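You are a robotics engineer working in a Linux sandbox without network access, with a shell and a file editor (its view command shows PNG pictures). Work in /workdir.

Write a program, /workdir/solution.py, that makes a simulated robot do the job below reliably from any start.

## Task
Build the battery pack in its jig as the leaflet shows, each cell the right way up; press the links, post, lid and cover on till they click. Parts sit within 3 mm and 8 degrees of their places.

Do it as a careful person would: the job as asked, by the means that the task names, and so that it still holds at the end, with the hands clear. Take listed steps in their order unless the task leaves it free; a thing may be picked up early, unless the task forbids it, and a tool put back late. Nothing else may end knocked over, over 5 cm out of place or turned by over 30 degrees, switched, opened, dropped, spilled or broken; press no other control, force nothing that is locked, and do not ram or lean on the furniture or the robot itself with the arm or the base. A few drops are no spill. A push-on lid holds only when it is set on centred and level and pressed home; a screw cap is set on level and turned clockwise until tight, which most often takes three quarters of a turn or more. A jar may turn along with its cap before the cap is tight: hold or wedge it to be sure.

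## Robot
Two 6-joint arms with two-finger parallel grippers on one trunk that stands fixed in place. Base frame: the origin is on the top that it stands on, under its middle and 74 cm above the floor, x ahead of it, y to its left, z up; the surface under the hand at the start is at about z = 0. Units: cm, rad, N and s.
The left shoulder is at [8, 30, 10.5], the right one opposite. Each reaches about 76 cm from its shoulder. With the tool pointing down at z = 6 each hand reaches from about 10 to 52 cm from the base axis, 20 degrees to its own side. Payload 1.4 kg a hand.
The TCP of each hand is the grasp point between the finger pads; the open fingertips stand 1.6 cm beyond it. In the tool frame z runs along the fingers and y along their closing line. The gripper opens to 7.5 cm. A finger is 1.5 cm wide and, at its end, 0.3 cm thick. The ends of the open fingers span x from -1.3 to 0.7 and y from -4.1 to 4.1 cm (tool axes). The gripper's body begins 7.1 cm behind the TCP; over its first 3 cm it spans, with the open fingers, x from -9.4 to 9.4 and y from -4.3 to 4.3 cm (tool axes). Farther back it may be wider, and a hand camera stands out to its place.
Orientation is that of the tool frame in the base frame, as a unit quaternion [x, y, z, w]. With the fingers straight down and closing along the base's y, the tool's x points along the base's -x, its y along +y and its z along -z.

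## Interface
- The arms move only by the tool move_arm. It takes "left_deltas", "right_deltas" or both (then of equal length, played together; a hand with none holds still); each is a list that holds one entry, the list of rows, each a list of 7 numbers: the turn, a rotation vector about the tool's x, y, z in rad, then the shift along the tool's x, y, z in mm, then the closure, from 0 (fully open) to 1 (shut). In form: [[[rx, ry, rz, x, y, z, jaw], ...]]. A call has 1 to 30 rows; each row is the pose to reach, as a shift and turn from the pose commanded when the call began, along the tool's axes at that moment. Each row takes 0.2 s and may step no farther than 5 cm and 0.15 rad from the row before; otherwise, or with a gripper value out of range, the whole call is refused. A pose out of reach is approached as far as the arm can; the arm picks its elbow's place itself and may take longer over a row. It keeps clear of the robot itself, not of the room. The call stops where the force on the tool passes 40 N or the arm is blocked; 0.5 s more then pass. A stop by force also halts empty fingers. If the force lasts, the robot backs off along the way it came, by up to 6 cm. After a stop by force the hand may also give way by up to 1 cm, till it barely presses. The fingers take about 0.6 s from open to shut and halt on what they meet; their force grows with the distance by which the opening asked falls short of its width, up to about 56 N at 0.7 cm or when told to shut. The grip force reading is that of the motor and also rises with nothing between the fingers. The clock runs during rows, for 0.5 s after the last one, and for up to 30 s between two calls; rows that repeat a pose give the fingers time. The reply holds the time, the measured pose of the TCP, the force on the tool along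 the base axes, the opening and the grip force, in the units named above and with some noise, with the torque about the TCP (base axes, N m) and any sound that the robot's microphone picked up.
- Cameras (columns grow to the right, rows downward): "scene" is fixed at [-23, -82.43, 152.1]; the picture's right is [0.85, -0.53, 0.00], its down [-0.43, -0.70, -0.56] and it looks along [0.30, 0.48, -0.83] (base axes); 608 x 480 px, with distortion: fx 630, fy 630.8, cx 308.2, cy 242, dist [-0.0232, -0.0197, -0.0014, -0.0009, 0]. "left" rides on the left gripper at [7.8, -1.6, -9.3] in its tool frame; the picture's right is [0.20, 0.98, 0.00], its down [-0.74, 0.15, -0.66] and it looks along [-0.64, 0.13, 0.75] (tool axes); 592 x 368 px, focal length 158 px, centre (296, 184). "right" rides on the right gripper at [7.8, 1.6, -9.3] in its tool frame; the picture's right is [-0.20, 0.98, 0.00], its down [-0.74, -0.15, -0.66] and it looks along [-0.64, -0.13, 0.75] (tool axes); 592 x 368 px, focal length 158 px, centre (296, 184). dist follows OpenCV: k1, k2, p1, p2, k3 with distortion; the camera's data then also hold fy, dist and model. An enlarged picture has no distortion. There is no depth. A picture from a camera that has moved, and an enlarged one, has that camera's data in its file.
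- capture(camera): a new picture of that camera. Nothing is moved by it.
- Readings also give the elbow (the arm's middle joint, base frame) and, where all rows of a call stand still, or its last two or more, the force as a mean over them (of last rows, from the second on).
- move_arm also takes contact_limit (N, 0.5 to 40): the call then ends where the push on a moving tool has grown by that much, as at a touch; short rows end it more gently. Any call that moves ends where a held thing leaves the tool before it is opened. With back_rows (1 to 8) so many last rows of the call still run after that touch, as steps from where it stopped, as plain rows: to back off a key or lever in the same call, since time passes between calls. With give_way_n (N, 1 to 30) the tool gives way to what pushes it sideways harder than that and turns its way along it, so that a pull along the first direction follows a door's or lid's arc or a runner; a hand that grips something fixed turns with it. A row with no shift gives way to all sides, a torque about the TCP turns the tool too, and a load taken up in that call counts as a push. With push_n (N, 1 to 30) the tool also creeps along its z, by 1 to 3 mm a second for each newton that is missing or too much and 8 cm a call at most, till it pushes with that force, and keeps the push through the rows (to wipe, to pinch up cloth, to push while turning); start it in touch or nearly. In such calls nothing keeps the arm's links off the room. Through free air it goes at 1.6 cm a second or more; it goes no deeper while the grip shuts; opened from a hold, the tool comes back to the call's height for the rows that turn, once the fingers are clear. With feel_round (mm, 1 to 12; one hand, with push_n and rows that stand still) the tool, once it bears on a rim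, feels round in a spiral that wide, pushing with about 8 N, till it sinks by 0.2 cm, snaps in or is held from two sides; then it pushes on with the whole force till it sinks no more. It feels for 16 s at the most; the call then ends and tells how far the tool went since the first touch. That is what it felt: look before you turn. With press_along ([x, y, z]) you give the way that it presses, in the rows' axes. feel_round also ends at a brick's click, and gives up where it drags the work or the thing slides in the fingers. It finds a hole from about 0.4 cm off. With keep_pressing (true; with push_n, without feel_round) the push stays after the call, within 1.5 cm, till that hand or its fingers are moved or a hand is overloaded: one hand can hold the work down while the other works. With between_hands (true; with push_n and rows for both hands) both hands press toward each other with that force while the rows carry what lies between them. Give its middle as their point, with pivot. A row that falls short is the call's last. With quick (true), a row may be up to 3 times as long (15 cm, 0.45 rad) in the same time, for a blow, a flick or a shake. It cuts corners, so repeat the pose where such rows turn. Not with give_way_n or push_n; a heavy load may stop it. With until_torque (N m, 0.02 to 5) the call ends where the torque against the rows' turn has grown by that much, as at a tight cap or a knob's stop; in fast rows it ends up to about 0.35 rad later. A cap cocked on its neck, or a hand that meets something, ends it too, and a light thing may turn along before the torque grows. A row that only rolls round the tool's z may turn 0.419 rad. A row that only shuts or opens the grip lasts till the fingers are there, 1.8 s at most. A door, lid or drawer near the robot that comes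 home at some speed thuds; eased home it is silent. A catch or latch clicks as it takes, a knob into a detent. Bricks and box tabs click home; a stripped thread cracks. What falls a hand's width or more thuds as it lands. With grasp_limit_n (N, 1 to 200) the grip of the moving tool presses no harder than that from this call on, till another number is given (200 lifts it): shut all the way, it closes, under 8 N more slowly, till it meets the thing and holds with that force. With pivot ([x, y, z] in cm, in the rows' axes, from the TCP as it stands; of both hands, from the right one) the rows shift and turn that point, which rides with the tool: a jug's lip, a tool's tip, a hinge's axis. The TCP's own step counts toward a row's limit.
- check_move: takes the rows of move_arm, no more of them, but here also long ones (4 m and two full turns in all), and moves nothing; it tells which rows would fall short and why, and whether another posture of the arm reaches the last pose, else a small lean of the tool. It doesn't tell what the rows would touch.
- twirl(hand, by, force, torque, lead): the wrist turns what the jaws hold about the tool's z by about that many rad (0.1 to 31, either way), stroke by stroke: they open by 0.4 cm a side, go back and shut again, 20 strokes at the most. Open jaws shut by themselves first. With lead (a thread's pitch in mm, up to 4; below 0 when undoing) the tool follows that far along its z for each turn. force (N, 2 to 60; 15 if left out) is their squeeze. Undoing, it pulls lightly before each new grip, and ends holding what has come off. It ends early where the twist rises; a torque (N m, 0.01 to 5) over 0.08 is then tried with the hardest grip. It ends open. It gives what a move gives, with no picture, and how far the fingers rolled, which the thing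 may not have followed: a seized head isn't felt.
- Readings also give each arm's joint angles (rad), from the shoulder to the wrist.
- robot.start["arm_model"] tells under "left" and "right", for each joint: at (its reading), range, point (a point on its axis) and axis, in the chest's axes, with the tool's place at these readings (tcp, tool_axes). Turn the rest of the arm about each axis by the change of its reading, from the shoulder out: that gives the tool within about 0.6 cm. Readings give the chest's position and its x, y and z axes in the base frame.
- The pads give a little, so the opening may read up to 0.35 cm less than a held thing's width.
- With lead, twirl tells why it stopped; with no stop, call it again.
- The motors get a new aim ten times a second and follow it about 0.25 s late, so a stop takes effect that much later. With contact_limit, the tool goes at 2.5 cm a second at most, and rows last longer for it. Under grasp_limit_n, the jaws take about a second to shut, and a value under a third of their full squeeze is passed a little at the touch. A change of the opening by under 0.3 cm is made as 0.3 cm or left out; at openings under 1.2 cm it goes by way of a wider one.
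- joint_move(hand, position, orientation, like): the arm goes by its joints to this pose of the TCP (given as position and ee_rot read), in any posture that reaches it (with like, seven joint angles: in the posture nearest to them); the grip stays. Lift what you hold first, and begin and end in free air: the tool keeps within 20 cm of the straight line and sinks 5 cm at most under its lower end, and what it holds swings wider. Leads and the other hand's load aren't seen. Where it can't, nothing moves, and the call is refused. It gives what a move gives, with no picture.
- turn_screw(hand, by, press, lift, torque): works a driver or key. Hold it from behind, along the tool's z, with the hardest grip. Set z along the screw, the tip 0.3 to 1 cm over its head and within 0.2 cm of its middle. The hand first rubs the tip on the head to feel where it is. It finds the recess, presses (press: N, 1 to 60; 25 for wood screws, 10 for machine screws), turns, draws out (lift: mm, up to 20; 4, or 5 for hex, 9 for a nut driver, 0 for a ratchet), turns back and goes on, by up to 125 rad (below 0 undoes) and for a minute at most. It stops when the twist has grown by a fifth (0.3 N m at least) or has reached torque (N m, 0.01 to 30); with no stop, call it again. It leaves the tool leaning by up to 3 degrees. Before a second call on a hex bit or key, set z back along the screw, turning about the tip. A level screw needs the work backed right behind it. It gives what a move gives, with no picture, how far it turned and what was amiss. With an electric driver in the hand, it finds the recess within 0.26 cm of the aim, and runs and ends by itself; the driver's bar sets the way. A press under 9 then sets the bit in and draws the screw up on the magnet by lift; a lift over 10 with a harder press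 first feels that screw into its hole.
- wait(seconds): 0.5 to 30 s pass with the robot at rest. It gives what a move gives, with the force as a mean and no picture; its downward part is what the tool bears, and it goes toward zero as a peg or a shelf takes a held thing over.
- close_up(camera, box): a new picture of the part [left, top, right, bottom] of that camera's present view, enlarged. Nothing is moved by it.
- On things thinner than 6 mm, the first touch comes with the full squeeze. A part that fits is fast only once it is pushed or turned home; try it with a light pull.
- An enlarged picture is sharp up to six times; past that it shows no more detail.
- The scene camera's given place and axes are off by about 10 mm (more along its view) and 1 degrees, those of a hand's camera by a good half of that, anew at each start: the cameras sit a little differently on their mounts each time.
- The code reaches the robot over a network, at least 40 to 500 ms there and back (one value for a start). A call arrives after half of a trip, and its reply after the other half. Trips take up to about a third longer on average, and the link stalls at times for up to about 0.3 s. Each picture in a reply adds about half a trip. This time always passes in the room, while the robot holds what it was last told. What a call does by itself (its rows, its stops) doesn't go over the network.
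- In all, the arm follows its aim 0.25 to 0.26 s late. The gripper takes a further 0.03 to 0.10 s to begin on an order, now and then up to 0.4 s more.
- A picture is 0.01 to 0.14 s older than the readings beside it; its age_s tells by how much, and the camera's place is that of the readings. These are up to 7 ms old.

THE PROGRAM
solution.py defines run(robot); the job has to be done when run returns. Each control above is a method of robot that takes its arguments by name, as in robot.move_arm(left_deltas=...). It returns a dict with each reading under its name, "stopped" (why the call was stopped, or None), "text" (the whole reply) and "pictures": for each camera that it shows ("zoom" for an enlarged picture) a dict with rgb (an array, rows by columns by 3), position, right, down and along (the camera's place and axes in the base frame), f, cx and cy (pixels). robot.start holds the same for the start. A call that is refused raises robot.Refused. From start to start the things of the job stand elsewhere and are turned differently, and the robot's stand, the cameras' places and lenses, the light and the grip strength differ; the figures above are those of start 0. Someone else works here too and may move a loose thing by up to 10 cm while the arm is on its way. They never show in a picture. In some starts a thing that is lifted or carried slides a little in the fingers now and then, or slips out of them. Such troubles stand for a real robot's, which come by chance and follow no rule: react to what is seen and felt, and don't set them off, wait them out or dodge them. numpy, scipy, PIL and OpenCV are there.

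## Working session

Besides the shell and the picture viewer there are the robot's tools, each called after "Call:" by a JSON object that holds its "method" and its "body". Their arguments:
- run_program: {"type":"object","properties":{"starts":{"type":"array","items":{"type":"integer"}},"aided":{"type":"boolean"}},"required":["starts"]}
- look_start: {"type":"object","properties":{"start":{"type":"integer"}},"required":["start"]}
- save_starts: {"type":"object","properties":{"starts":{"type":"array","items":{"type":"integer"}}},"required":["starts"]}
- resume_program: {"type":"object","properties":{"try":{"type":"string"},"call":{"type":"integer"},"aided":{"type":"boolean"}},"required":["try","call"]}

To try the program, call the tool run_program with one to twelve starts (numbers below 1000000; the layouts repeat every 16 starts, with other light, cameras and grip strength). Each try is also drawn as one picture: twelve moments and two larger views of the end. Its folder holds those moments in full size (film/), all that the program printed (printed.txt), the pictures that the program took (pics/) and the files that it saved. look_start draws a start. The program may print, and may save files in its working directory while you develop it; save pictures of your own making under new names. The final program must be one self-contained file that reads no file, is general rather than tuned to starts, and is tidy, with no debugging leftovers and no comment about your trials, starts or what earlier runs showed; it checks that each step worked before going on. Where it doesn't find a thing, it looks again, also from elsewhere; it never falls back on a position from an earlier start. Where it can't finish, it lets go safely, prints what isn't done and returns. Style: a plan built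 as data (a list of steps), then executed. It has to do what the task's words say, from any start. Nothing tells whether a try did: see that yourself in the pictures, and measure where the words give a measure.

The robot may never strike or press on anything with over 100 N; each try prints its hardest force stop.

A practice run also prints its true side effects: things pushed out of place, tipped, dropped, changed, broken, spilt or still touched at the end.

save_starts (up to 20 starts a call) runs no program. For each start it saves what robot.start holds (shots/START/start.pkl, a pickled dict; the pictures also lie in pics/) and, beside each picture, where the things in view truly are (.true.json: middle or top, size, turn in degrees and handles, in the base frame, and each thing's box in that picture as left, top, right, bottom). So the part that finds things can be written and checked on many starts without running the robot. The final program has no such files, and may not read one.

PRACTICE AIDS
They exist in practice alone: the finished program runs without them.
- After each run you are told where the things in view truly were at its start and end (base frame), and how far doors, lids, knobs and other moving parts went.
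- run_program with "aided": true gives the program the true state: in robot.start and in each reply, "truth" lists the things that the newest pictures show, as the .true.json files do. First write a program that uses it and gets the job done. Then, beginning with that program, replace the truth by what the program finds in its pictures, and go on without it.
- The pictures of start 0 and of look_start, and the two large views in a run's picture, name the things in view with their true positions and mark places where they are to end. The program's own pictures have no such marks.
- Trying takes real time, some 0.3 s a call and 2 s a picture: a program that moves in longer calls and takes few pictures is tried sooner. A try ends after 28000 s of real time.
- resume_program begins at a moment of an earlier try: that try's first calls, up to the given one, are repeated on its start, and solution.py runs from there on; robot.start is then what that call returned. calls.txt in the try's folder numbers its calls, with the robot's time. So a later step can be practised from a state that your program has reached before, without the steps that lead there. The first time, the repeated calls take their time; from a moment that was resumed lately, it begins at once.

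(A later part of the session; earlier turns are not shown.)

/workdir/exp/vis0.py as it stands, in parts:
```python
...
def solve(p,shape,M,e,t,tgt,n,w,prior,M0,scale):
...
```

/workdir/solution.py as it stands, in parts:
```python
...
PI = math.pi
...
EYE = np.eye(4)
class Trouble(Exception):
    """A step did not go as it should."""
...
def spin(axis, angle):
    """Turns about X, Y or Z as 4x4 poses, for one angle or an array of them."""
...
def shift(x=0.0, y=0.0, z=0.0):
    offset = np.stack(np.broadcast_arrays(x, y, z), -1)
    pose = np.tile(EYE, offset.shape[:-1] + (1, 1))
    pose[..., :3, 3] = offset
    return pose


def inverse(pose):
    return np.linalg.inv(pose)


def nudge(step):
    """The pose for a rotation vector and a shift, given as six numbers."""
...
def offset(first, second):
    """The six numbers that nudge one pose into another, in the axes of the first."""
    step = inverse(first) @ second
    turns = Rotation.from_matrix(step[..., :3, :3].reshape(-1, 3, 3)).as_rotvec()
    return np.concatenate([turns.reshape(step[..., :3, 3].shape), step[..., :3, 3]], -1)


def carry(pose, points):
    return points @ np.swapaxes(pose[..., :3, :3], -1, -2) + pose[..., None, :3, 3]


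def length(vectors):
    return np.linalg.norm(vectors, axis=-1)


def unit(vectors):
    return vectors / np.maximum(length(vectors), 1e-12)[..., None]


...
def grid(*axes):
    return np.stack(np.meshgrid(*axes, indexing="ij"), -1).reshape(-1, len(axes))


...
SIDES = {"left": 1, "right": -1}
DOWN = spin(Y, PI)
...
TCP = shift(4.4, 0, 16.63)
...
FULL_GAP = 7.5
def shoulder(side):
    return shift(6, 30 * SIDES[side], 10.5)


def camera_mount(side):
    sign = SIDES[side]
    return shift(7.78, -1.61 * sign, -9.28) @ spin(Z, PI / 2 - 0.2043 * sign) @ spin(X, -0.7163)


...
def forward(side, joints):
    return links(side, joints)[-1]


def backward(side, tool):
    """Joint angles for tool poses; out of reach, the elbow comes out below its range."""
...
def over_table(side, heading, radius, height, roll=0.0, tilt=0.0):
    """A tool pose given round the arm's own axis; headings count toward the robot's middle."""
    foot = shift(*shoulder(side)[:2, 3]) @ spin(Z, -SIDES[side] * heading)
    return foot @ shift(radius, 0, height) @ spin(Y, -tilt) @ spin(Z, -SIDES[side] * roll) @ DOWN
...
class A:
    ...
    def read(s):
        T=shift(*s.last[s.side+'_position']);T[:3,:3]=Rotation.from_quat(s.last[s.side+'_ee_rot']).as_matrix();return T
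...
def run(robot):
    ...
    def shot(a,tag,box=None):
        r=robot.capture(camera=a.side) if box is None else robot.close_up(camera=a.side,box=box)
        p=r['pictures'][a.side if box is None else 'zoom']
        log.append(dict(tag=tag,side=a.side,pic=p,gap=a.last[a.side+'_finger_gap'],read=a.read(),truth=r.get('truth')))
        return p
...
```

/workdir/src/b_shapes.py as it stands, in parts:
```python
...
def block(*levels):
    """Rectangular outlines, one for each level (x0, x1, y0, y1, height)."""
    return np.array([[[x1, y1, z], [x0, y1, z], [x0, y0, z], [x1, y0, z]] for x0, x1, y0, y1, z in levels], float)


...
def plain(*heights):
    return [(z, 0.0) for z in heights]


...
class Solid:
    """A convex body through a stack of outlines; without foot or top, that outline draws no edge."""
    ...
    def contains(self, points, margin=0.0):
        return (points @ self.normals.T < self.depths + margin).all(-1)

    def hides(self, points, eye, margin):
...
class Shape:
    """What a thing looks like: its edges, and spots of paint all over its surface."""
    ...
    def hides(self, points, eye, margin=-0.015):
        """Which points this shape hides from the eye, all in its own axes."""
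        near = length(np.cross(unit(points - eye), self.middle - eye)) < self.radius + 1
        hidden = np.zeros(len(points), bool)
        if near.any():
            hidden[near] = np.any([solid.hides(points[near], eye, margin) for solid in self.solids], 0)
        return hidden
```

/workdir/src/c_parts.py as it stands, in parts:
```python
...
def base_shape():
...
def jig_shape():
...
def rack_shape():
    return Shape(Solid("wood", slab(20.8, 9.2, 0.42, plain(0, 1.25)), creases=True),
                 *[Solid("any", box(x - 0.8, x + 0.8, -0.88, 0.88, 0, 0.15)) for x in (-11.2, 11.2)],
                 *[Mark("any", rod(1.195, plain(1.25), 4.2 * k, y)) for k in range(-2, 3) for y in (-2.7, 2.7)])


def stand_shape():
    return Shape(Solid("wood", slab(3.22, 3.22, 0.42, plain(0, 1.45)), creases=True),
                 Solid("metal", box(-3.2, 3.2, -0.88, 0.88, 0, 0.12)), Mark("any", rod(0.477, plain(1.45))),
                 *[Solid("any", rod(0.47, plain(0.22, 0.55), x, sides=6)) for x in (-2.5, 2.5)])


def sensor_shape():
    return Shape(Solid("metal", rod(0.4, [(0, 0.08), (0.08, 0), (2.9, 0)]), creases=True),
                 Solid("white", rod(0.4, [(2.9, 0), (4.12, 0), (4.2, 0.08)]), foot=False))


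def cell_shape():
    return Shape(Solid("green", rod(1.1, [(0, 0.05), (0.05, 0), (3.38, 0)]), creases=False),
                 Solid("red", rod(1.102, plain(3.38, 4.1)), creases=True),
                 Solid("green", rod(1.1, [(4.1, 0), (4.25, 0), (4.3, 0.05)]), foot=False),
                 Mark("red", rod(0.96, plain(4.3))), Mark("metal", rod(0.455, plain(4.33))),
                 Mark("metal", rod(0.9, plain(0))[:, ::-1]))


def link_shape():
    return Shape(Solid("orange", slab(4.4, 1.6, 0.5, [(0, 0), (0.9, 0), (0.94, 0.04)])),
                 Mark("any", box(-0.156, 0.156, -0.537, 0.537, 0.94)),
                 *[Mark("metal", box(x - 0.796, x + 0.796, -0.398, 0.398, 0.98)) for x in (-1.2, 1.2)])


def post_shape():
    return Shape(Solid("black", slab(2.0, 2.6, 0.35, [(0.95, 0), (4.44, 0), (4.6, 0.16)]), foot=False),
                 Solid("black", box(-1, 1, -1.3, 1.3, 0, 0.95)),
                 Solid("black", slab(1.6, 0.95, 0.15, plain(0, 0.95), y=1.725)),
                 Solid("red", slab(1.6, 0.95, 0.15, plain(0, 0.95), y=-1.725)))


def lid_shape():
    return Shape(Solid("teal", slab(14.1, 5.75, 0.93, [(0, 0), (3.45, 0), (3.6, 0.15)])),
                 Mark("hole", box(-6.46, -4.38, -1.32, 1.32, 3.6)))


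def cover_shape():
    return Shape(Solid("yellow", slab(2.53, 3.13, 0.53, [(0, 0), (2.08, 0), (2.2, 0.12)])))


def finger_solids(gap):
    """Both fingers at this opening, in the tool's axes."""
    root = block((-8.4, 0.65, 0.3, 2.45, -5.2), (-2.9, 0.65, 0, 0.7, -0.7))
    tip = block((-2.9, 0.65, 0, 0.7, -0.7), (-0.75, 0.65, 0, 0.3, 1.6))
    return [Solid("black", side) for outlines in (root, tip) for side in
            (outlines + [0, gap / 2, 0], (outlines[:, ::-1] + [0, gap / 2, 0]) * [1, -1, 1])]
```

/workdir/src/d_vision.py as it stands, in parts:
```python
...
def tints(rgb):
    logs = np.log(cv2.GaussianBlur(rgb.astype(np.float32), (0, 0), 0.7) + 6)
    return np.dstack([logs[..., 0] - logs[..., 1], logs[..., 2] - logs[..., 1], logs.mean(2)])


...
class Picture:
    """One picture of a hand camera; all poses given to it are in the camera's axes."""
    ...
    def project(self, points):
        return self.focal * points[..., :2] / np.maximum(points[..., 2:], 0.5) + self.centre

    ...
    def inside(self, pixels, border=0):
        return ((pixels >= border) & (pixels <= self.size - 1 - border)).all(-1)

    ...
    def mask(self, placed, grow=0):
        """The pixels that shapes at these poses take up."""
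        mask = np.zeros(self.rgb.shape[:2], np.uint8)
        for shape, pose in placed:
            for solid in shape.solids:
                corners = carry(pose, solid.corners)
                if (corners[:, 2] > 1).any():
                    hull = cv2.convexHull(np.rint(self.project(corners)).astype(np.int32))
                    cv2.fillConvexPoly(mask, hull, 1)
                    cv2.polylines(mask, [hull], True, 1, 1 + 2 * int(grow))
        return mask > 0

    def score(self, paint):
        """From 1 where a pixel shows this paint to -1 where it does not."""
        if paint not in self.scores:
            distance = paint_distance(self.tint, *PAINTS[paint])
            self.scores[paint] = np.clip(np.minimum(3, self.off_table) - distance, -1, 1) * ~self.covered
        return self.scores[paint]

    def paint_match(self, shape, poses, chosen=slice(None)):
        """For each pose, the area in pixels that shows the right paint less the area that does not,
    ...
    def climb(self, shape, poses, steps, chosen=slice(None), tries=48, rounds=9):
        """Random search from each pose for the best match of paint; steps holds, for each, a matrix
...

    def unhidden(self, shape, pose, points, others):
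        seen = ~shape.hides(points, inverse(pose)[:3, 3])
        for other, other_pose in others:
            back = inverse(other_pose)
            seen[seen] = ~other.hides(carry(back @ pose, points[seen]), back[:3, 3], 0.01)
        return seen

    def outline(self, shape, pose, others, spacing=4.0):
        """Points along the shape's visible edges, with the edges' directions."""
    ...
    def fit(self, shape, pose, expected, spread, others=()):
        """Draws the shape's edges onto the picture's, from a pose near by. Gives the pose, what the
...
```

View /workdir/tmp/a.png

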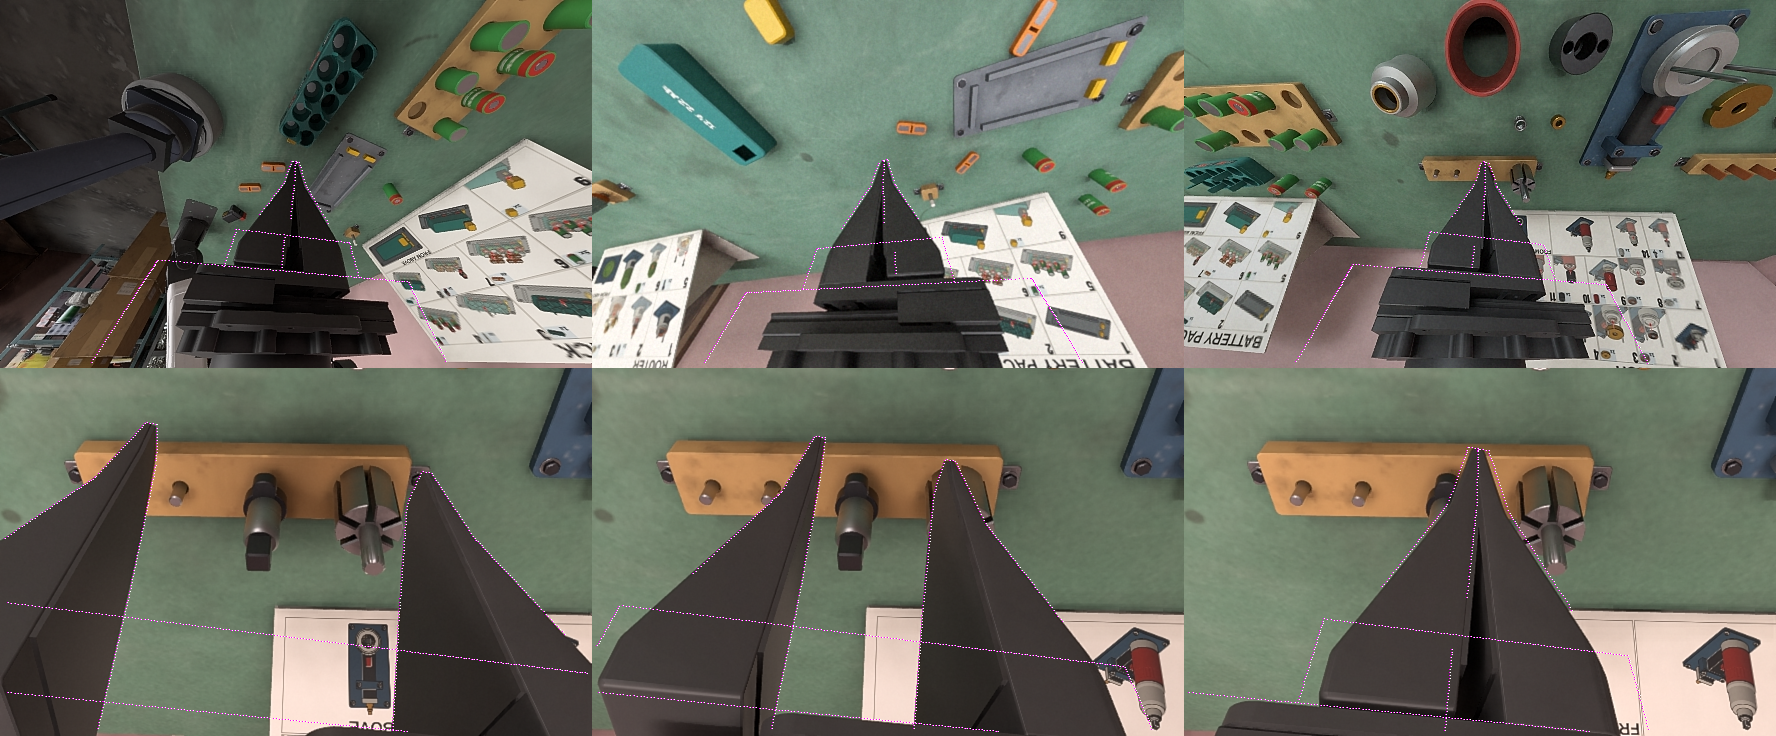

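```bash
cd /workdir/src; python3 - <<'E'
s=open('c_parts.py').read()
s=s[:s.index('def finger_solids')]
s=s.replace('[(0, 0.05), (0.05, 0), (3.38, 0)]), creases=False)','[(0, 0.05), (0.05, 0), (3.38, 0)]), top=False)')
s=s.replace('''Solid("red", rod(1.102, plain(3.38, 4.1)), creases=True),''','''Solid("red", rod(1.102, plain(3.38, 4.1)), creases=True),''')
s+='''def finger_solids(gap, root=-4.0):
    """Both fingers at this opening, in the tool's axes, from the tips back to the given z."""
    tip, waist = np.array([-0.58, 0.65, 0, 0.285, 1.6]), np.array([-2.85, 0.7, 0.06, 0.73, -1.14])
    back = waist + np.array([0.9, -0.035, -0.067, -0.38, 1]) * (root - waist[4])
    solids = []
    for outlines, top in ((block(back, waist), False), (block(waist, tip), True)):
        outlines = outlines + [0, gap / 2, 0]
        solids += [Solid("black", side, foot=False, top=top) for side in (outlines, outlines[:, ::-1] * [1, -1, 1])]
    return solids


GRIPPER_BODY = Solid("black", box(-9.4, 0.9, -4.3, 4.3, -12.0, -6.9))


@dataclass
class Grasp:
    """Where the tool stands in a part's own axes, how wide the part is there, and how poor a hold it is."""
    pose: np.ndarray
    width: float
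    cost: float


def grasps(width, turns, pads, leans, upside_down=False):
    """Grasps across the part's y, turned about its z, with the pads at (x, z, cost), leaning by some degrees."""
    flip = spin(Y, PI) if upside_down else EYE
    return [Grasp(spin(Z, turn) @ shift(x, 0, z) @ flip @ spin(Y, math.radians(lean)) @ DOWN @ shift(z=-1.0), width, cost)
            for turn in turns for x, z, cost in pads for lean in leans]


def fan(degrees, step):
    return np.arange(-degrees, degrees + 1, step)


@dataclass
class Kind:
    """A sort of thing: the ways it lies on a table, the turns about its z that leave it the same,
    and the grasps that hold it. The first few rests (parks) will do for setting it down."""
    name: str
    shape: Shape
    count: int = 1
    rests: tuple = (EYE,)
    twins: int = 1
    grasps: tuple = ()
    parks: int = 1

    def __post_init__(self):
        self.paint = self.shape.solids[0].paint
        self.twins = spin(Z, np.arange(self.twins) * 2 * PI / self.twins)
        rests = np.array(self.rests)
        corners = carry(rests, self.shape.corners)
        middles = carry(rests, self.shape.middle[None])[:, 0]
        self.rests = shift(-middles[:, X], -middles[:, Y], -corners[..., Z].min(1)) @ rests


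BOTH, ACROSS = (0, PI), (PI / 2, -PI / 2)
FLIPPED, ON_SIDES = spin(Y, PI), (spin(Y, PI / 2), spin(Y, -PI / 2))
JIG = Kind("jig", jig_shape())
RACK = Kind("rack", rack_shape(), twins=2)
STAND = Kind("sensor stand", stand_shape(), twins=2)
BASE = Kind("base", base_shape(), grasps=grasps(
    5.6, BOTH, [(x, z, abs(x) / 4 + z - 2) for x in fan(4, 2) for z in (2.0, 2.3)], fan(30, 10)))
LID = Kind("lid", lid_shape(), grasps=grasps(5.75, BOTH, [(x, 2.2, abs(x) / 3) for x in fan(4, 2)], fan(30, 10)))
COVER = Kind("cover", cover_shape(), twins=2, grasps=(
    grasps(3.13, [0], [(0, 1.3, 0)], fan(40, 10)) + grasps(2.53, [PI / 2], [(0, 1.3, 0)], fan(40, 10))))
LINK = Kind("link", link_shape(), count=4, twins=2, grasps=(
    grasps(1.6, [0], [(0, 0.82, 0), (0, 0.94, 0.3), (0, 1.06, 0.8)], fan(40, 5))
    + grasps(4.4, [PI / 2], [(0, 0.82, 1.0), (0, 0.94, 1.3)], fan(20, 10))))
POST = Kind("post", post_shape(), rests=(EYE, *ON_SIDES), grasps=(
    grasps(2.6, BOTH, [(0, 3.3, 0), (0.3, 3.3, 0.2), (-0.3, 3.3, 0.2)], fan(65, 5))
    + grasps(2.0, ACROSS, [(0, 3.3, 0)], fan(30, 10))))
CELL = Kind("cell", cell_shape(), count=10, rests=(EYE, FLIPPED, ON_SIDES[0]), twins=12, parks=2, grasps=(
    grasps(2.2, [0], [(0, 3.7, 0)], fan(60, 6)) + grasps(2.2, [0], [(0, 0.6, 0)], fan(60, 6), upside_down=True)))
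SENSOR = Kind("sensor", sensor_shape(), rests=(EYE, ON_SIDES[0]), twins=12, parks=0, grasps=(
    grasps(0.8, [0], [(0, 3.5, 0)], fan(30, 6))))
KINDS = (JIG, RACK, BASE, LID, STAND, COVER, LINK, POST, CELL, SENSOR)
'''
open('c_parts.py','w').write(s)
E
cat > e_arm.py <<'E'


# ---------------------------------------------------------------- arms and things

# An arm's errors, as likely sizes: its foot's pose, joint offsets, play, the TCP, the camera's mount.
FOOT, OFFSETS, PLAY, TIP, MOUNT = slice(0, 6), slice(6, 12), slice(12, 18), slice(18, 21), slice(21, 27)
ARM_DOUBT = np.r_[[0.02] * 3, [0.7] * 3, [0.03] * 6, 0.0025, [0.0015] * 2, [0.003] * 3, 0.08, 0.02, 0.08,
                  [0.006] * 3, [0.55] * 3]
# A dying shake of all joints leaves each in the middle of its friction and play.
SHAKE = np.outer([1.3, 1.3, -1, -1, 0.75, 0.75, -0.55, -0.55, 0.38, 0.38, -0.22, -0.22, 0.1, 0],
                 [0.01, 0.01, -0.011, 0.014, -0.012, 0.015])
LIGHT_TOUCH = 7.0


class Arm:
    """One arm. Poses given to it are true poses; it turns them into the robot's own by its errors."""

    def __init__(self, robot, side):
        self.robot, self.side = robot, side
        self.errors, self.slots = np.zeros(len(ARM_DOUBT)), None
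        self.closure, self.clicked, self.held = 0.0, False, None
        self.balance = self.table = None
        self.note(robot.start)
        self.aim = self.joints_at_look = self.joints

    def note(self, reply):
        pose = shift(*reply[self.side + "_position"])
        pose[:3, :3] = Rotation.from_quat(reply[self.side + "_ee_rot"]).as_matrix()
        self.joints = backward(self.side, pose)
        self.gap = reply[self.side + "_finger_gap"]
        self.force = np.array(reply.get(self.side + "_mean force") or reply[self.side + "_ft_force"])

    def correct(self, step):
        self.errors += step

    def foot(self, errors):
        return shoulder(self.side) @ nudge(errors[..., FOOT]) @ inverse(shoulder(self.side))

    def place(self, joints=None, errors=None):
        """The true pose of the tool."""
        joints = self.joints if joints is None else joints
        errors = self.errors if errors is None else errors
        tool = forward(self.side, joints + errors[..., OFFSETS] + errors[..., PLAY])
        return self.foot(errors) @ tool @ shift(*errors[..., TIP].T)

    def mount(self, errors=None):
        return camera_mount(self.side) @ nudge((self.errors if errors is None else errors)[..., MOUNT])

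    def eye(self, joints=None):
        return self.place(joints) @ self.mount()

    def joints_for(self, poses):
        own = inverse(self.foot(self.errors)) @ poses @ shift(*-self.errors[TIP])
        return backward(self.side, own) - self.errors[OFFSETS] - self.errors[PLAY]

    def play(self, rows, **options):
        """Moves through rows of joint angles; tells whether it got to the end."""
        for first in range(0, len(rows), 30):
            some = rows[first:first + 30]
            steps = offset(forward(self.side, self.aim), forward(self.side, some)) * [1, 1, 1, 10, 10, 10]
            deltas = [step + [self.closure] for step in steps.tolist()]
            reply = self.robot.move_arm(**{self.side + "_deltas": [deltas]}, **options)
            self.note(reply)
            self.clicked |= "click" in reply["text"]
            self.aim = self.joints if reply["stopped"] else some[-1]
            if reply["stopped"]:
                if "as much as was asked" in reply["stopped"]:
                    return False
                raise Trouble(reply["stopped"])
        return True

    def spaced(self, path, pace):
        """Rows along a path of joint angles (a function of 0 to 1), easing in and out."""
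        for count in itertools.count(2):
            share = np.linspace(0, 1, count)
            rows = path((share - 0.1 * np.sin(2 * PI * share))[:, None])
            poses = forward(self.side, rows)
            steps = offset(poses[:-1], poses[1:])
            if length(steps[:, :3]).max() < 0.14 and length(steps[:, 3:]).max() < pace:
                return rows[1:]

    def follow(self, stations, shake=False):
        """Goes by the joints from station to station."""
        rows = [self.spaced(lambda share: start + share * (end - start), 4.2)
                for start, end in zip([self.aim, *stations], stations)]
        self.play(np.concatenate(rows + [stations[-1] + SHAKE[:None if shake else 0], [stations[-1]]]))
        if shake:
            self.aim = self.joints

    def line_to(self, pose, pace=1.5):
        start = self.place(self.aim)
        step = offset(start, pose)
        return self.spaced(lambda share: self.joints_for(start @ nudge(share * step)), pace)

    def slide(self, pose, pace=1.5, **options):
        """Goes in a straight line; tells whether it got there."""
        return self.play(self.line_to(pose, pace), **options)

    def settle(self, pose, within=0.05):
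        """Comes to rest at a pose near by, as exactly as the joints' friction allows."""
        for _ in range(4):
            self.play(np.r_[self.line_to(pose), self.joints_for(pose) + SHAKE])
            self.aim = self.joints
            miss = self.place()[:3, 3] - pose[:3, 3]
            if length(miss * [1, 1, 0.25]) < within:
                break

    def open_to(self, gap):
        closure = float(np.clip(1 - gap / FULL_GAP, 0, 1))
        if closure != self.closure:
            self.closure = closure
            self.play(self.aim[None])


class Thing:
    """A thing on the bench. Its pose is in its holder's axes (a hand, or the thing that it is built
    onto), or the table's; it is None while the thing has to be looked for."""

    def __init__(self, kind):
        self.kind, self.shape = kind, kind.shape
        self.pose = self.holder = self.slots = None

    @property
    def loose(self):
        return bool(self.kind.grasps) and self.holder is None

    def place(self):
        return self.pose if self.holder is None else self.holder.place() @ self.pose

    def middle(self):
        return carry(self.place(), self.shape.middle[None])[0]

    def correct(self, step):
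        if self.pose is not None:
            self.pose = self.pose @ nudge(step)


def doubt(pose, turns, shifts):
    """The spread of a pose in its own axes, for likely turns and shifts along the axes that it is given in."""
    back = np.kron(np.eye(2), pose[:3, :3].T) * np.r_[turns, shifts]
    return back @ back.T


class Belief:
    """A Kalman filter over the errors of the arms and the poses of the things."""

    def __init__(self, arms, things):
        self.members, size = [*arms, *things], 0
        for member in self.members:
            count = len(ARM_DOUBT) if member in arms else 6
            member.slots, size = np.arange(size, size + count), size + count
        self.spread = np.zeros((size, size))
        for arm in arms:
            self.restart(arm, np.diag(ARM_DOUBT ** 2))

    def restart(self, member, spread):
        self.spread[member.slots] = self.spread[:, member.slots] = 0
        self.loosen(member, spread)

    def loosen(self, member, spread):
        self.spread[np.ix_(member.slots, member.slots)] += spread

    def forget_play(self, arm):
        """The farther an arm has gone since its last look, the less is known about its play."""
        way = length(arm.joints - arm.joints_at_look)
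        kept = 0.85 * math.exp(-way / 0.4) if way > 1e-4 else 1.0
        slots, arm.joints_at_look = arm.slots[PLAY], arm.joints
        arm.errors[PLAY] *= kept
        self.spread[slots] *= kept
        self.spread[:, slots] *= kept
        self.spread[slots, slots] += (1 - kept ** 2) * ARM_DOUBT[PLAY] ** 2

    def expect(self, arm, thing):
        """The thing's pose for the arm's camera, how that hangs on the state, and its spread."""
        tiny, world = 1e-5, thing.place()
        seen = inverse(arm.eye()) @ world
        errors = arm.errors + tiny * np.eye(len(ARM_DOUBT))
        tools = arm.place() if thing.holder is arm else arm.place(errors=errors)
        slopes = np.zeros((6, len(self.spread)))
        slopes[:, arm.slots] = offset(seen, inverse(tools @ arm.mount(errors)) @ world).T / tiny
        member = thing
        while isinstance(member, Thing) and member.slots is not None:
            place = member.place()
            slopes[:, member.slots] = offset(world, place @ nudge(tiny * np.eye(6)) @ inverse(place) @ world).T / tiny
            member = member.holder
        radius, sight = thing.shape.radius, inverse(seen)[:3, 3] - thing.shape.middle
        spread = slopes @ self.spread @ slopes.T + np.diag([(0.001 + 0.01 / radius) ** 2] * 3 + [1e-4] * 3)
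        spread[3:, 3:] += np.outer(sight, sight) * (0.0005 + 0.008 / radius) ** 2
        return seen, slopes, spread

    def learn(self, slopes, spread, step, information):
        prior = np.linalg.inv(spread)
        gain = self.spread @ slopes.T @ prior
        self.spread -= gain @ (spread - np.linalg.inv(prior + information)) @ gain.T
        self.spread = (self.spread + self.spread.T) / 2
        for member in self.members:
            member.correct(gain[member.slots] @ step)
E
cat > f_sight.py <<'E'


# ---------------------------------------------------------------- finding and measuring

VIEW = np.array([592, 368])
POCKET_FLOOR = 0.3
GOOD_FIT = 0.62


@dataclass
class Sighting:
    """One fit of a thing to a picture, and what the filter needs to learn from it."""
    pose: np.ndarray
    edges: float
    paint: float
    evidence: tuple

    @property
    def merit(self):
        return self.edges + 0.5 * self.paint

    @property
    def good(self):
        return self.edges > GOOD_FIT and self.paint > 0.3


def alike(kind, first, second, turn=0.3, way=0.8):
    steps = offset(first @ kind.twins, second)
    return bool(((length(steps[:, :3]) < turn) & (length(steps[:, 3:]) < way)).any())


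class Sight:
    """What is known about the bench, and the ways of looking that keep it up to date."""

    def __init__(self, robot):
        self.robot = robot
        self.arms = [Arm(robot, side) for side in SIDES]
        self.things = [Thing(kind) for kind in KINDS for _ in range(kind.count)]
        self.belief = Belief(self.arms, self.things)

    def all(self, kind):
        return [thing for thing in self.things if thing.kind is kind]

    def one(self, kind):
        return self.all(kind)[0]

    def known(self):
        return [thing for thing in self.things if thing.pose is not None]

    def missing(self):
        return [thing for thing in self.things if thing.pose is None]

    def placed(self, arm, things):
        back = inverse(arm.eye())
        return [(thing.shape, back @ thing.place()) for thing in things]

    def others(self, arm, thing):
        return self.placed(arm, [other for other in self.known() if other is not thing])

    def picture(self, arm, around=None, bare=False):
        """A picture of the arm's camera, enlarged around some points of the table if they are given."""
        self.belief.forget_play(arm)
        if around is None:
            data = self.robot.capture(camera=arm.side)["pictures"][arm.side]
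        else:
            points = carry(inverse(arm.eye()), around)
            pixels = np.clip(158.1 * points[:, :2] / np.maximum(points[:, 2:], 2) + VIEW / 2, 0, VIEW)
            half = VIEW / 2 * np.clip(((np.ptp(pixels, axis=0) + 12) / VIEW).max() * 1.1, 1 / 6, 1)
            middle = np.clip((pixels.min(0) + pixels.max(0)) / 2, half, VIEW - half)
            frame = [int(round(edge)) for edge in (*(middle - half), *(middle + half))]
            data = self.robot.close_up(camera=arm.side, box=frame)["pictures"]["zoom"]
        picture = Picture(data, arm.balance, arm.table)
        if not bare:
            solids = finger_solids(arm.gap, -6.9) + [GRIPPER_BODY]
            picture.covered = picture.mask([(solids, inverse(arm.mount()))], 1 + picture.focal / 200)
        return picture

    def calibrate(self, arm):
        """Learns the camera's colours from the grey gripper and the table, and its place from the fingers."""
        arm.open_to(FULL_GAP)
        tint = tints(self.robot.capture(camera=arm.side)["pictures"][arm.side]["rgb"])
        grey, table = (np.median(part.reshape(-1, 3), 0) for part in (tint[320:360, 270:320], tint[:150]))
        arm.balance, arm.table = np.r_[grey[:2], table[2]], (table - grey)[:2]
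        fingers = Thing(Kind("fingers", Shape(*finger_solids(arm.gap))))
        fingers.pose, fingers.holder = EYE, arm
        picture = self.picture(arm, carry(arm.place(), grid([0], [-6, 6], [2.5, -2])), bare=True)
        sighting = max((self.measure(arm, picture, fingers, []) for _ in range(3)), key=lambda one: one.merit)
        if sighting.edges < 0.7:
            raise Trouble(f"the {arm.side} camera does not show its fingers clearly")
        self.belief.learn(*sighting.evidence)

    def measure(self, arm, picture, thing, others=None):
        shape = thing.shape
        others = self.others(arm, thing) if others is None else others
        expected, slopes, spread = self.belief.expect(arm, thing)
        chosen = picture.unhidden(shape, expected, shape.spots, others, itself=False)
        best = None
        for attempt in range(3):
            start = expected
            if attempt or picture.blur(shape, expected, spread) > 3:
                start = picture.climb(shape, expected[None], np.linalg.cholesky(spread)[None], chosen)[0][0]
            pose, information, edges = picture.fit(shape, start, expected, spread, others)
            match, whole = picture.paint_match(shape, pose, picture.unhidden(shape, pose, shape.spots, others))
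            step = offset(expected, pose)
            likely = step @ np.linalg.solve(spread, step) < 45
            sighting = Sighting(pose, edges * likely, match / max(whole, 1), (slopes, spread, step, information))
            best = max(best or sighting, sighting, key=lambda one: one.merit)
            if best.edges > 0.8 or (attempt and best.paint < 0):
                break
        return best

    def look(self, arm, thing, picture=None):
        """Measures a thing that should be about where it is thought to be; tells whether it is."""
        picture = picture or self.picture(arm, carry(thing.place(), thing.shape.corners))
        sighting = self.measure(arm, picture, thing)
        if sighting.good:
            self.belief.learn(*sighting.evidence)
        return sighting.good

    def in_view(self, arm, picture, thing):
        """The share of the thing's near side that the picture can show, and its area in pixels."""
        shape, pose = thing.shape, inverse(arm.eye()) @ thing.place()
        spots = carry(pose, shape.spots)
        front = (spots * (shape.normals @ pose[:3, :3].T)).sum(1) < 0
        pixels = picture.project(spots)
        shown = front & picture.inside(pixels) & ~picture.covered[picture.index(pixels)] & (spots[:, 2] > 1)
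        shown[shown] = picture.unhidden(shape, pose, shape.spots[shown], self.others(arm, thing), itself=False)
        return shown.sum() / front.sum(), picture.paint_match(shape, pose, shown)[1], shown

    def floor(self, point):
        """The height at which a thing stands here: in a pocket, or on the table."""
        for holder in (self.one(RACK), self.one(STAND)):
            if holder.pose is not None and holder.shape.solids[0].contains(carry(inverse(holder.pose), point[None]) * [1, 1, 0] + [0, 0, 0.5]):
                return POCKET_FLOOR
        return 0.0

    def guesses(self, arm, picture, kind, points, slack):
        """The likeliest ways for such a thing to lie near these points, going by paint alone."""
        turns = spin(Z, np.arange(12 if len(kind.twins) == 1 else 6) * PI / 6)
        lies = [turn @ rest for rest in kind.rests
                for turn in turns[:1 if len(kind.twins) > 2 and abs(rest[Z, Z]) > 0.5 else None]]
        if len(kind.twins) > 2:
            lies += [spin(Z, PI) @ lie for lie in lies if abs(lie[Z, Z]) < 0.5]
        poses = np.array([shift(*point[:2], self.floor(point) if kind.grasps else 0) @ lie
                          for point in points for lie in lies])
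        steps = np.array([np.kron(np.eye(2), pose[:3, :3].T) * [0, 0, 0.25, slack, slack, 0] for pose in poses])
        eye = arm.eye()
        poses, matches = picture.climb(kind.shape, inverse(eye) @ poses, steps, slice(None, None, 2), 24, 7)
        shares = matches / np.maximum(picture.paint_match(kind.shape, poses, slice(None, None, 2))[1], 1)
        found = []
        for index in np.argsort(-matches):
            pose = eye @ poses[index]
            if shares[index] > 0.15 and matches[index] > 0.6 * matches.max() and len(found) < 3:
                found += [] if any(alike(kind, pose, other) for other in found) else [pose]
        return found

    def lay(self, thing, pose):
        thing.pose, thing.holder = pose, None
        self.belief.restart(thing, doubt(pose, (0.004, 0.004, 0.12), (0.5, 0.5, 0.03)))

    def identify(self, arm, thing, near):
        """Takes a close look for the thing about this pose, trying each way that it could lie."""
        middle = carry(near, thing.shape.middle[None])
        picture = self.picture(arm, carry(near, thing.shape.corners))
        before, tried = (thing.pose, self.belief.spread.copy()), []
        for pose in self.guesses(arm, picture, thing.kind, middle, 0.4):
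            self.lay(thing, pose)
            tried.append((self.measure(arm, picture, thing), pose))
        sighting, pose = max(tried, key=lambda one: one[0].merit, default=(None, None))
        if sighting and sighting.good:
            self.lay(thing, pose)
            if self.in_view(arm, picture, thing)[0] > 0.45:
                self.belief.learn(*sighting.evidence)
                return True
        thing.pose, self.belief.spread = before
        return False

    def blobs(self, arm, picture, kind, spent):
        """Points on the table for the largest unexplained patches of the kind's paint, nearest first."""
        alike_things = [thing for thing in self.known() if kind.paint in thing.shape.paints]
        explained = picture.mask([(shape.solids, pose) for shape, pose in self.placed(arm, alike_things)], 2)
        mask = np.uint8((picture.score(kind.paint) > 0) & ~explained & ~spent)
        mask = cv2.morphologyEx(mask, cv2.MORPH_CLOSE, np.ones((3, 3)))
        count, labels, stats, _ = cv2.connectedComponentsWithStats(mask)
        eye, found = arm.eye(), []
        for label in range(1, count):
            if stats[label, cv2.CC_STAT_AREA] < 14:
                continue
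            patch = labels == label
            rays = picture.rays(np.argwhere(patch)[:, ::-1]) @ eye[:3, :3].T
            if (unit(rays)[:, Z] > -0.3).any():
                continue
            depths = (kind.shape.middle[Z] * 1.3 - eye[Z, 3]) / rays[:, Z]
            points = eye[:3, 3] + rays * depths[:, None]
            size = ((depths / picture.focal) ** 2 / length(rays)).sum() / (kind.shape.spot_area * len(kind.shape.spots))
            rim = (cv2.dilate(np.uint8(patch), np.ones((11, 11))) > cv2.dilate(np.uint8(patch), np.ones((5, 5))))
            rim &= ~picture.covered
            on_table = ((picture.off_table < 3) | (picture.score("wood") > 0) | explained)[rim].sum() / max(rim.sum(), 1)
            if 0.05 < size < 0.6 * kind.count and on_table > 0.35 and length(points.mean(0) - eye[:3, 3]) < 55:
                found.append((length(points.mean(0) - eye[:3, 3]), points, patch))
        return [one[1:] for one in sorted(found, key=lambda one: one[0])]

    def discover(self, arm, picture):
        """Looks in a whole picture for the things whose places are not known."""
        for kind in KINDS:
            spent = np.zeros_like(picture.covered)
            for _ in range(kind.count + 3):
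                wanted = [thing for thing in self.missing() if thing.kind is kind]
                blobs = self.blobs(arm, picture, kind, spent) if wanted else []
                if not blobs:
                    break
                points, patch = blobs[0]
                seeds = np.r_[[points.mean(0)], points[::len(points) // 5] if kind is CELL else points[:0]]
                guesses = self.guesses(arm, picture, kind, seeds, 0.5 + 0.1 * kind.shape.radius)
                if not (guesses and self.identify(arm, wanted[0], guesses[0])):
                    tried = [(kind.shape.solids, inverse(arm.eye()) @ pose) for pose in guesses[:1]]
                    part = picture.mask(tried, 2) & patch
                    spent |= part if kind is CELL and part.sum() > 0.1 * patch.sum() else patch
E
python3 - <<'E'
s=open('/workdir/src/d_vision.py').read()
s=s.replace('''        """The pixels that shapes at these poses take up."""''','''        """The pixels that groups of solids at their poses take up."""''').replace('''        for shape, pose in placed:
            for solid in shape.solids:''','''        for solids, pose in placed:
            for solid in solids:''')
s=s.replace('''    def unhidden(self, shape, pose, points, others):
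        seen = ~shape.hides(points, inverse(pose)[:3, 3])
''','''    def blur(self, shape, pose, spread):
        """By how many pixels the shape's corners may be off, for this spread of its pose."""
        corners = shape.corners[::7]
        moved = self.project(carry(pose @ nudge(0.1 * np.linalg.cholesky(spread).T), corners))
        return 10 * np.sqrt((length(moved - self.project(carry(pose, corners))) ** 2).sum(0).mean())

    @staticmethod
    def unhidden(shape, pose, points, others, itself=True):
        seen = ~shape.hides(points, inverse(pose)[:3, 3]) if itself else np.ones(len(points), bool)
''')
open('/workdir/src/d_vision.py','w').write(s)
E
cat > /workdir/dev/hooks.py <<'E'


# ================================================================ development only
import pickle, time, os
np.set_printoptions(precision=2, suppress=True, linewidth=220)
_out = open('out.txt', 'w'); _count = itertools.count(); os.makedirs('dbg', exist_ok=True); DEV = {}
def dbg(*a): print(*a, file=_out, flush=True)
def brief(T): return '(%.2f %.2f %.2f y%.1f t%.1f)' % (*T[:3, 3], math.degrees(math.atan2(T[1, 0], T[0, 0]) if abs(T[2, 2]) > .5 else math.atan2(T[1, 2], T[0, 2])), math.degrees(math.acos(np.clip(T[2, 2], -1, 1))))
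_measure = Sight.measure
def measure(self, arm, picture, thing, others=None):
    s = _measure(self, arm, picture, thing, others); n = next(_count)
    im = np.ascontiguousarray(picture.rgb[:, :, ::-1]); oth = self.others(arm, thing) if others is None else others
    exp = s.pose @ inverse(nudge(s.evidence[2]))
    for M, col, sp in ((exp, (0, 255, 255), 12), (s.pose, (255, 0, 255), 4)):
        for u, v in np.rint(picture.project(carry(M, picture.outline(thing.shape, M, oth, sp)[0]))).astype(int): im[v, u:u + 2] = col
    text = '%d %s %s e%.2f p%.2f' % (n, arm.side[0], thing.kind.name, s.edges, s.paint)
    cv2.putText(im, text, (3, 14), 0, .5, (0, 255, 255), 1); cv2.imwrite('dbg/%04d.jpg' % n, im)
    dbg('  M', text, 'OK' if s.good else '--', brief(arm.eye() @ s.pose), 'step', s.evidence[2] * [57.3, 57.3, 57.3, 10, 10, 10])
    return s
Sight.measure = measure
E
cat > /workdir/dev/x2.py <<'E'
def run(robot):
    w=Sight(robot);t0=time.process_time()
    for arm in w.arms[::-1]:
        side=arm.side;h0=-SIDES[side]*arm.joints[0]
        arm.follow([arm.joints_for(over_table(side,h0,22,17))])
        w.calibrate(arm);arm.open_to(0)
        for h,r,z,roll in ((-.55,22,17,0),(0.1,22,17,0),(.7,22,17,0),(1.25,22,17,0),(.9,30,15,.3),(.3,32,15,0),(-.4,32,15,0),(-.6,22,17,0)):
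            arm.follow([backward(side,over_table(side,h,r,z,roll))]);p=w.picture(arm);dbg('VIEW',side,h,r,'cpu %.1f'%(time.process_time()-t0))
            for t in w.known():
                if not t.kind.grasps and w.in_view(arm,p,t)[0]>.6 and length(t.middle()-arm.eye()[:3,3])<45: w.look(arm,t)
            w.discover(arm,p);dbg('missing',[t.kind.name for t in w.missing()])
        dbg(arm.errors*np.r_[[57.3]*3,[1]*3,[57.3]*12,[1]*3,[57.3]*3,[1]*3])
    for t in w.known(): dbg(t.kind.name,brief(t.place()),t.middle())
    print('missing',[t.kind.name for t in w.missing()],'cpu %.1f'%(time.process_time()-t0))
E
cd /workdir; cat > dev/mk.sh <<'E'
#!/bin/bash
cd /workdir; cat src/?_*.py "$@" > solution.py; python3 -c "
import time;t=time.time();exec(compile(''.join(open(f).read() for f in sorted(__import__('glob').glob('/workdir/src/?_*.py'))),'s','exec'));print('import %.1fs'%(time.time()-t))"; python3 -m py_compile solution.py; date
E
chmod +x dev/mk.sh; dev/mk.sh dev/hooks.py dev/x2.py
```

```text
import 1.0s
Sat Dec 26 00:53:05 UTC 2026
```

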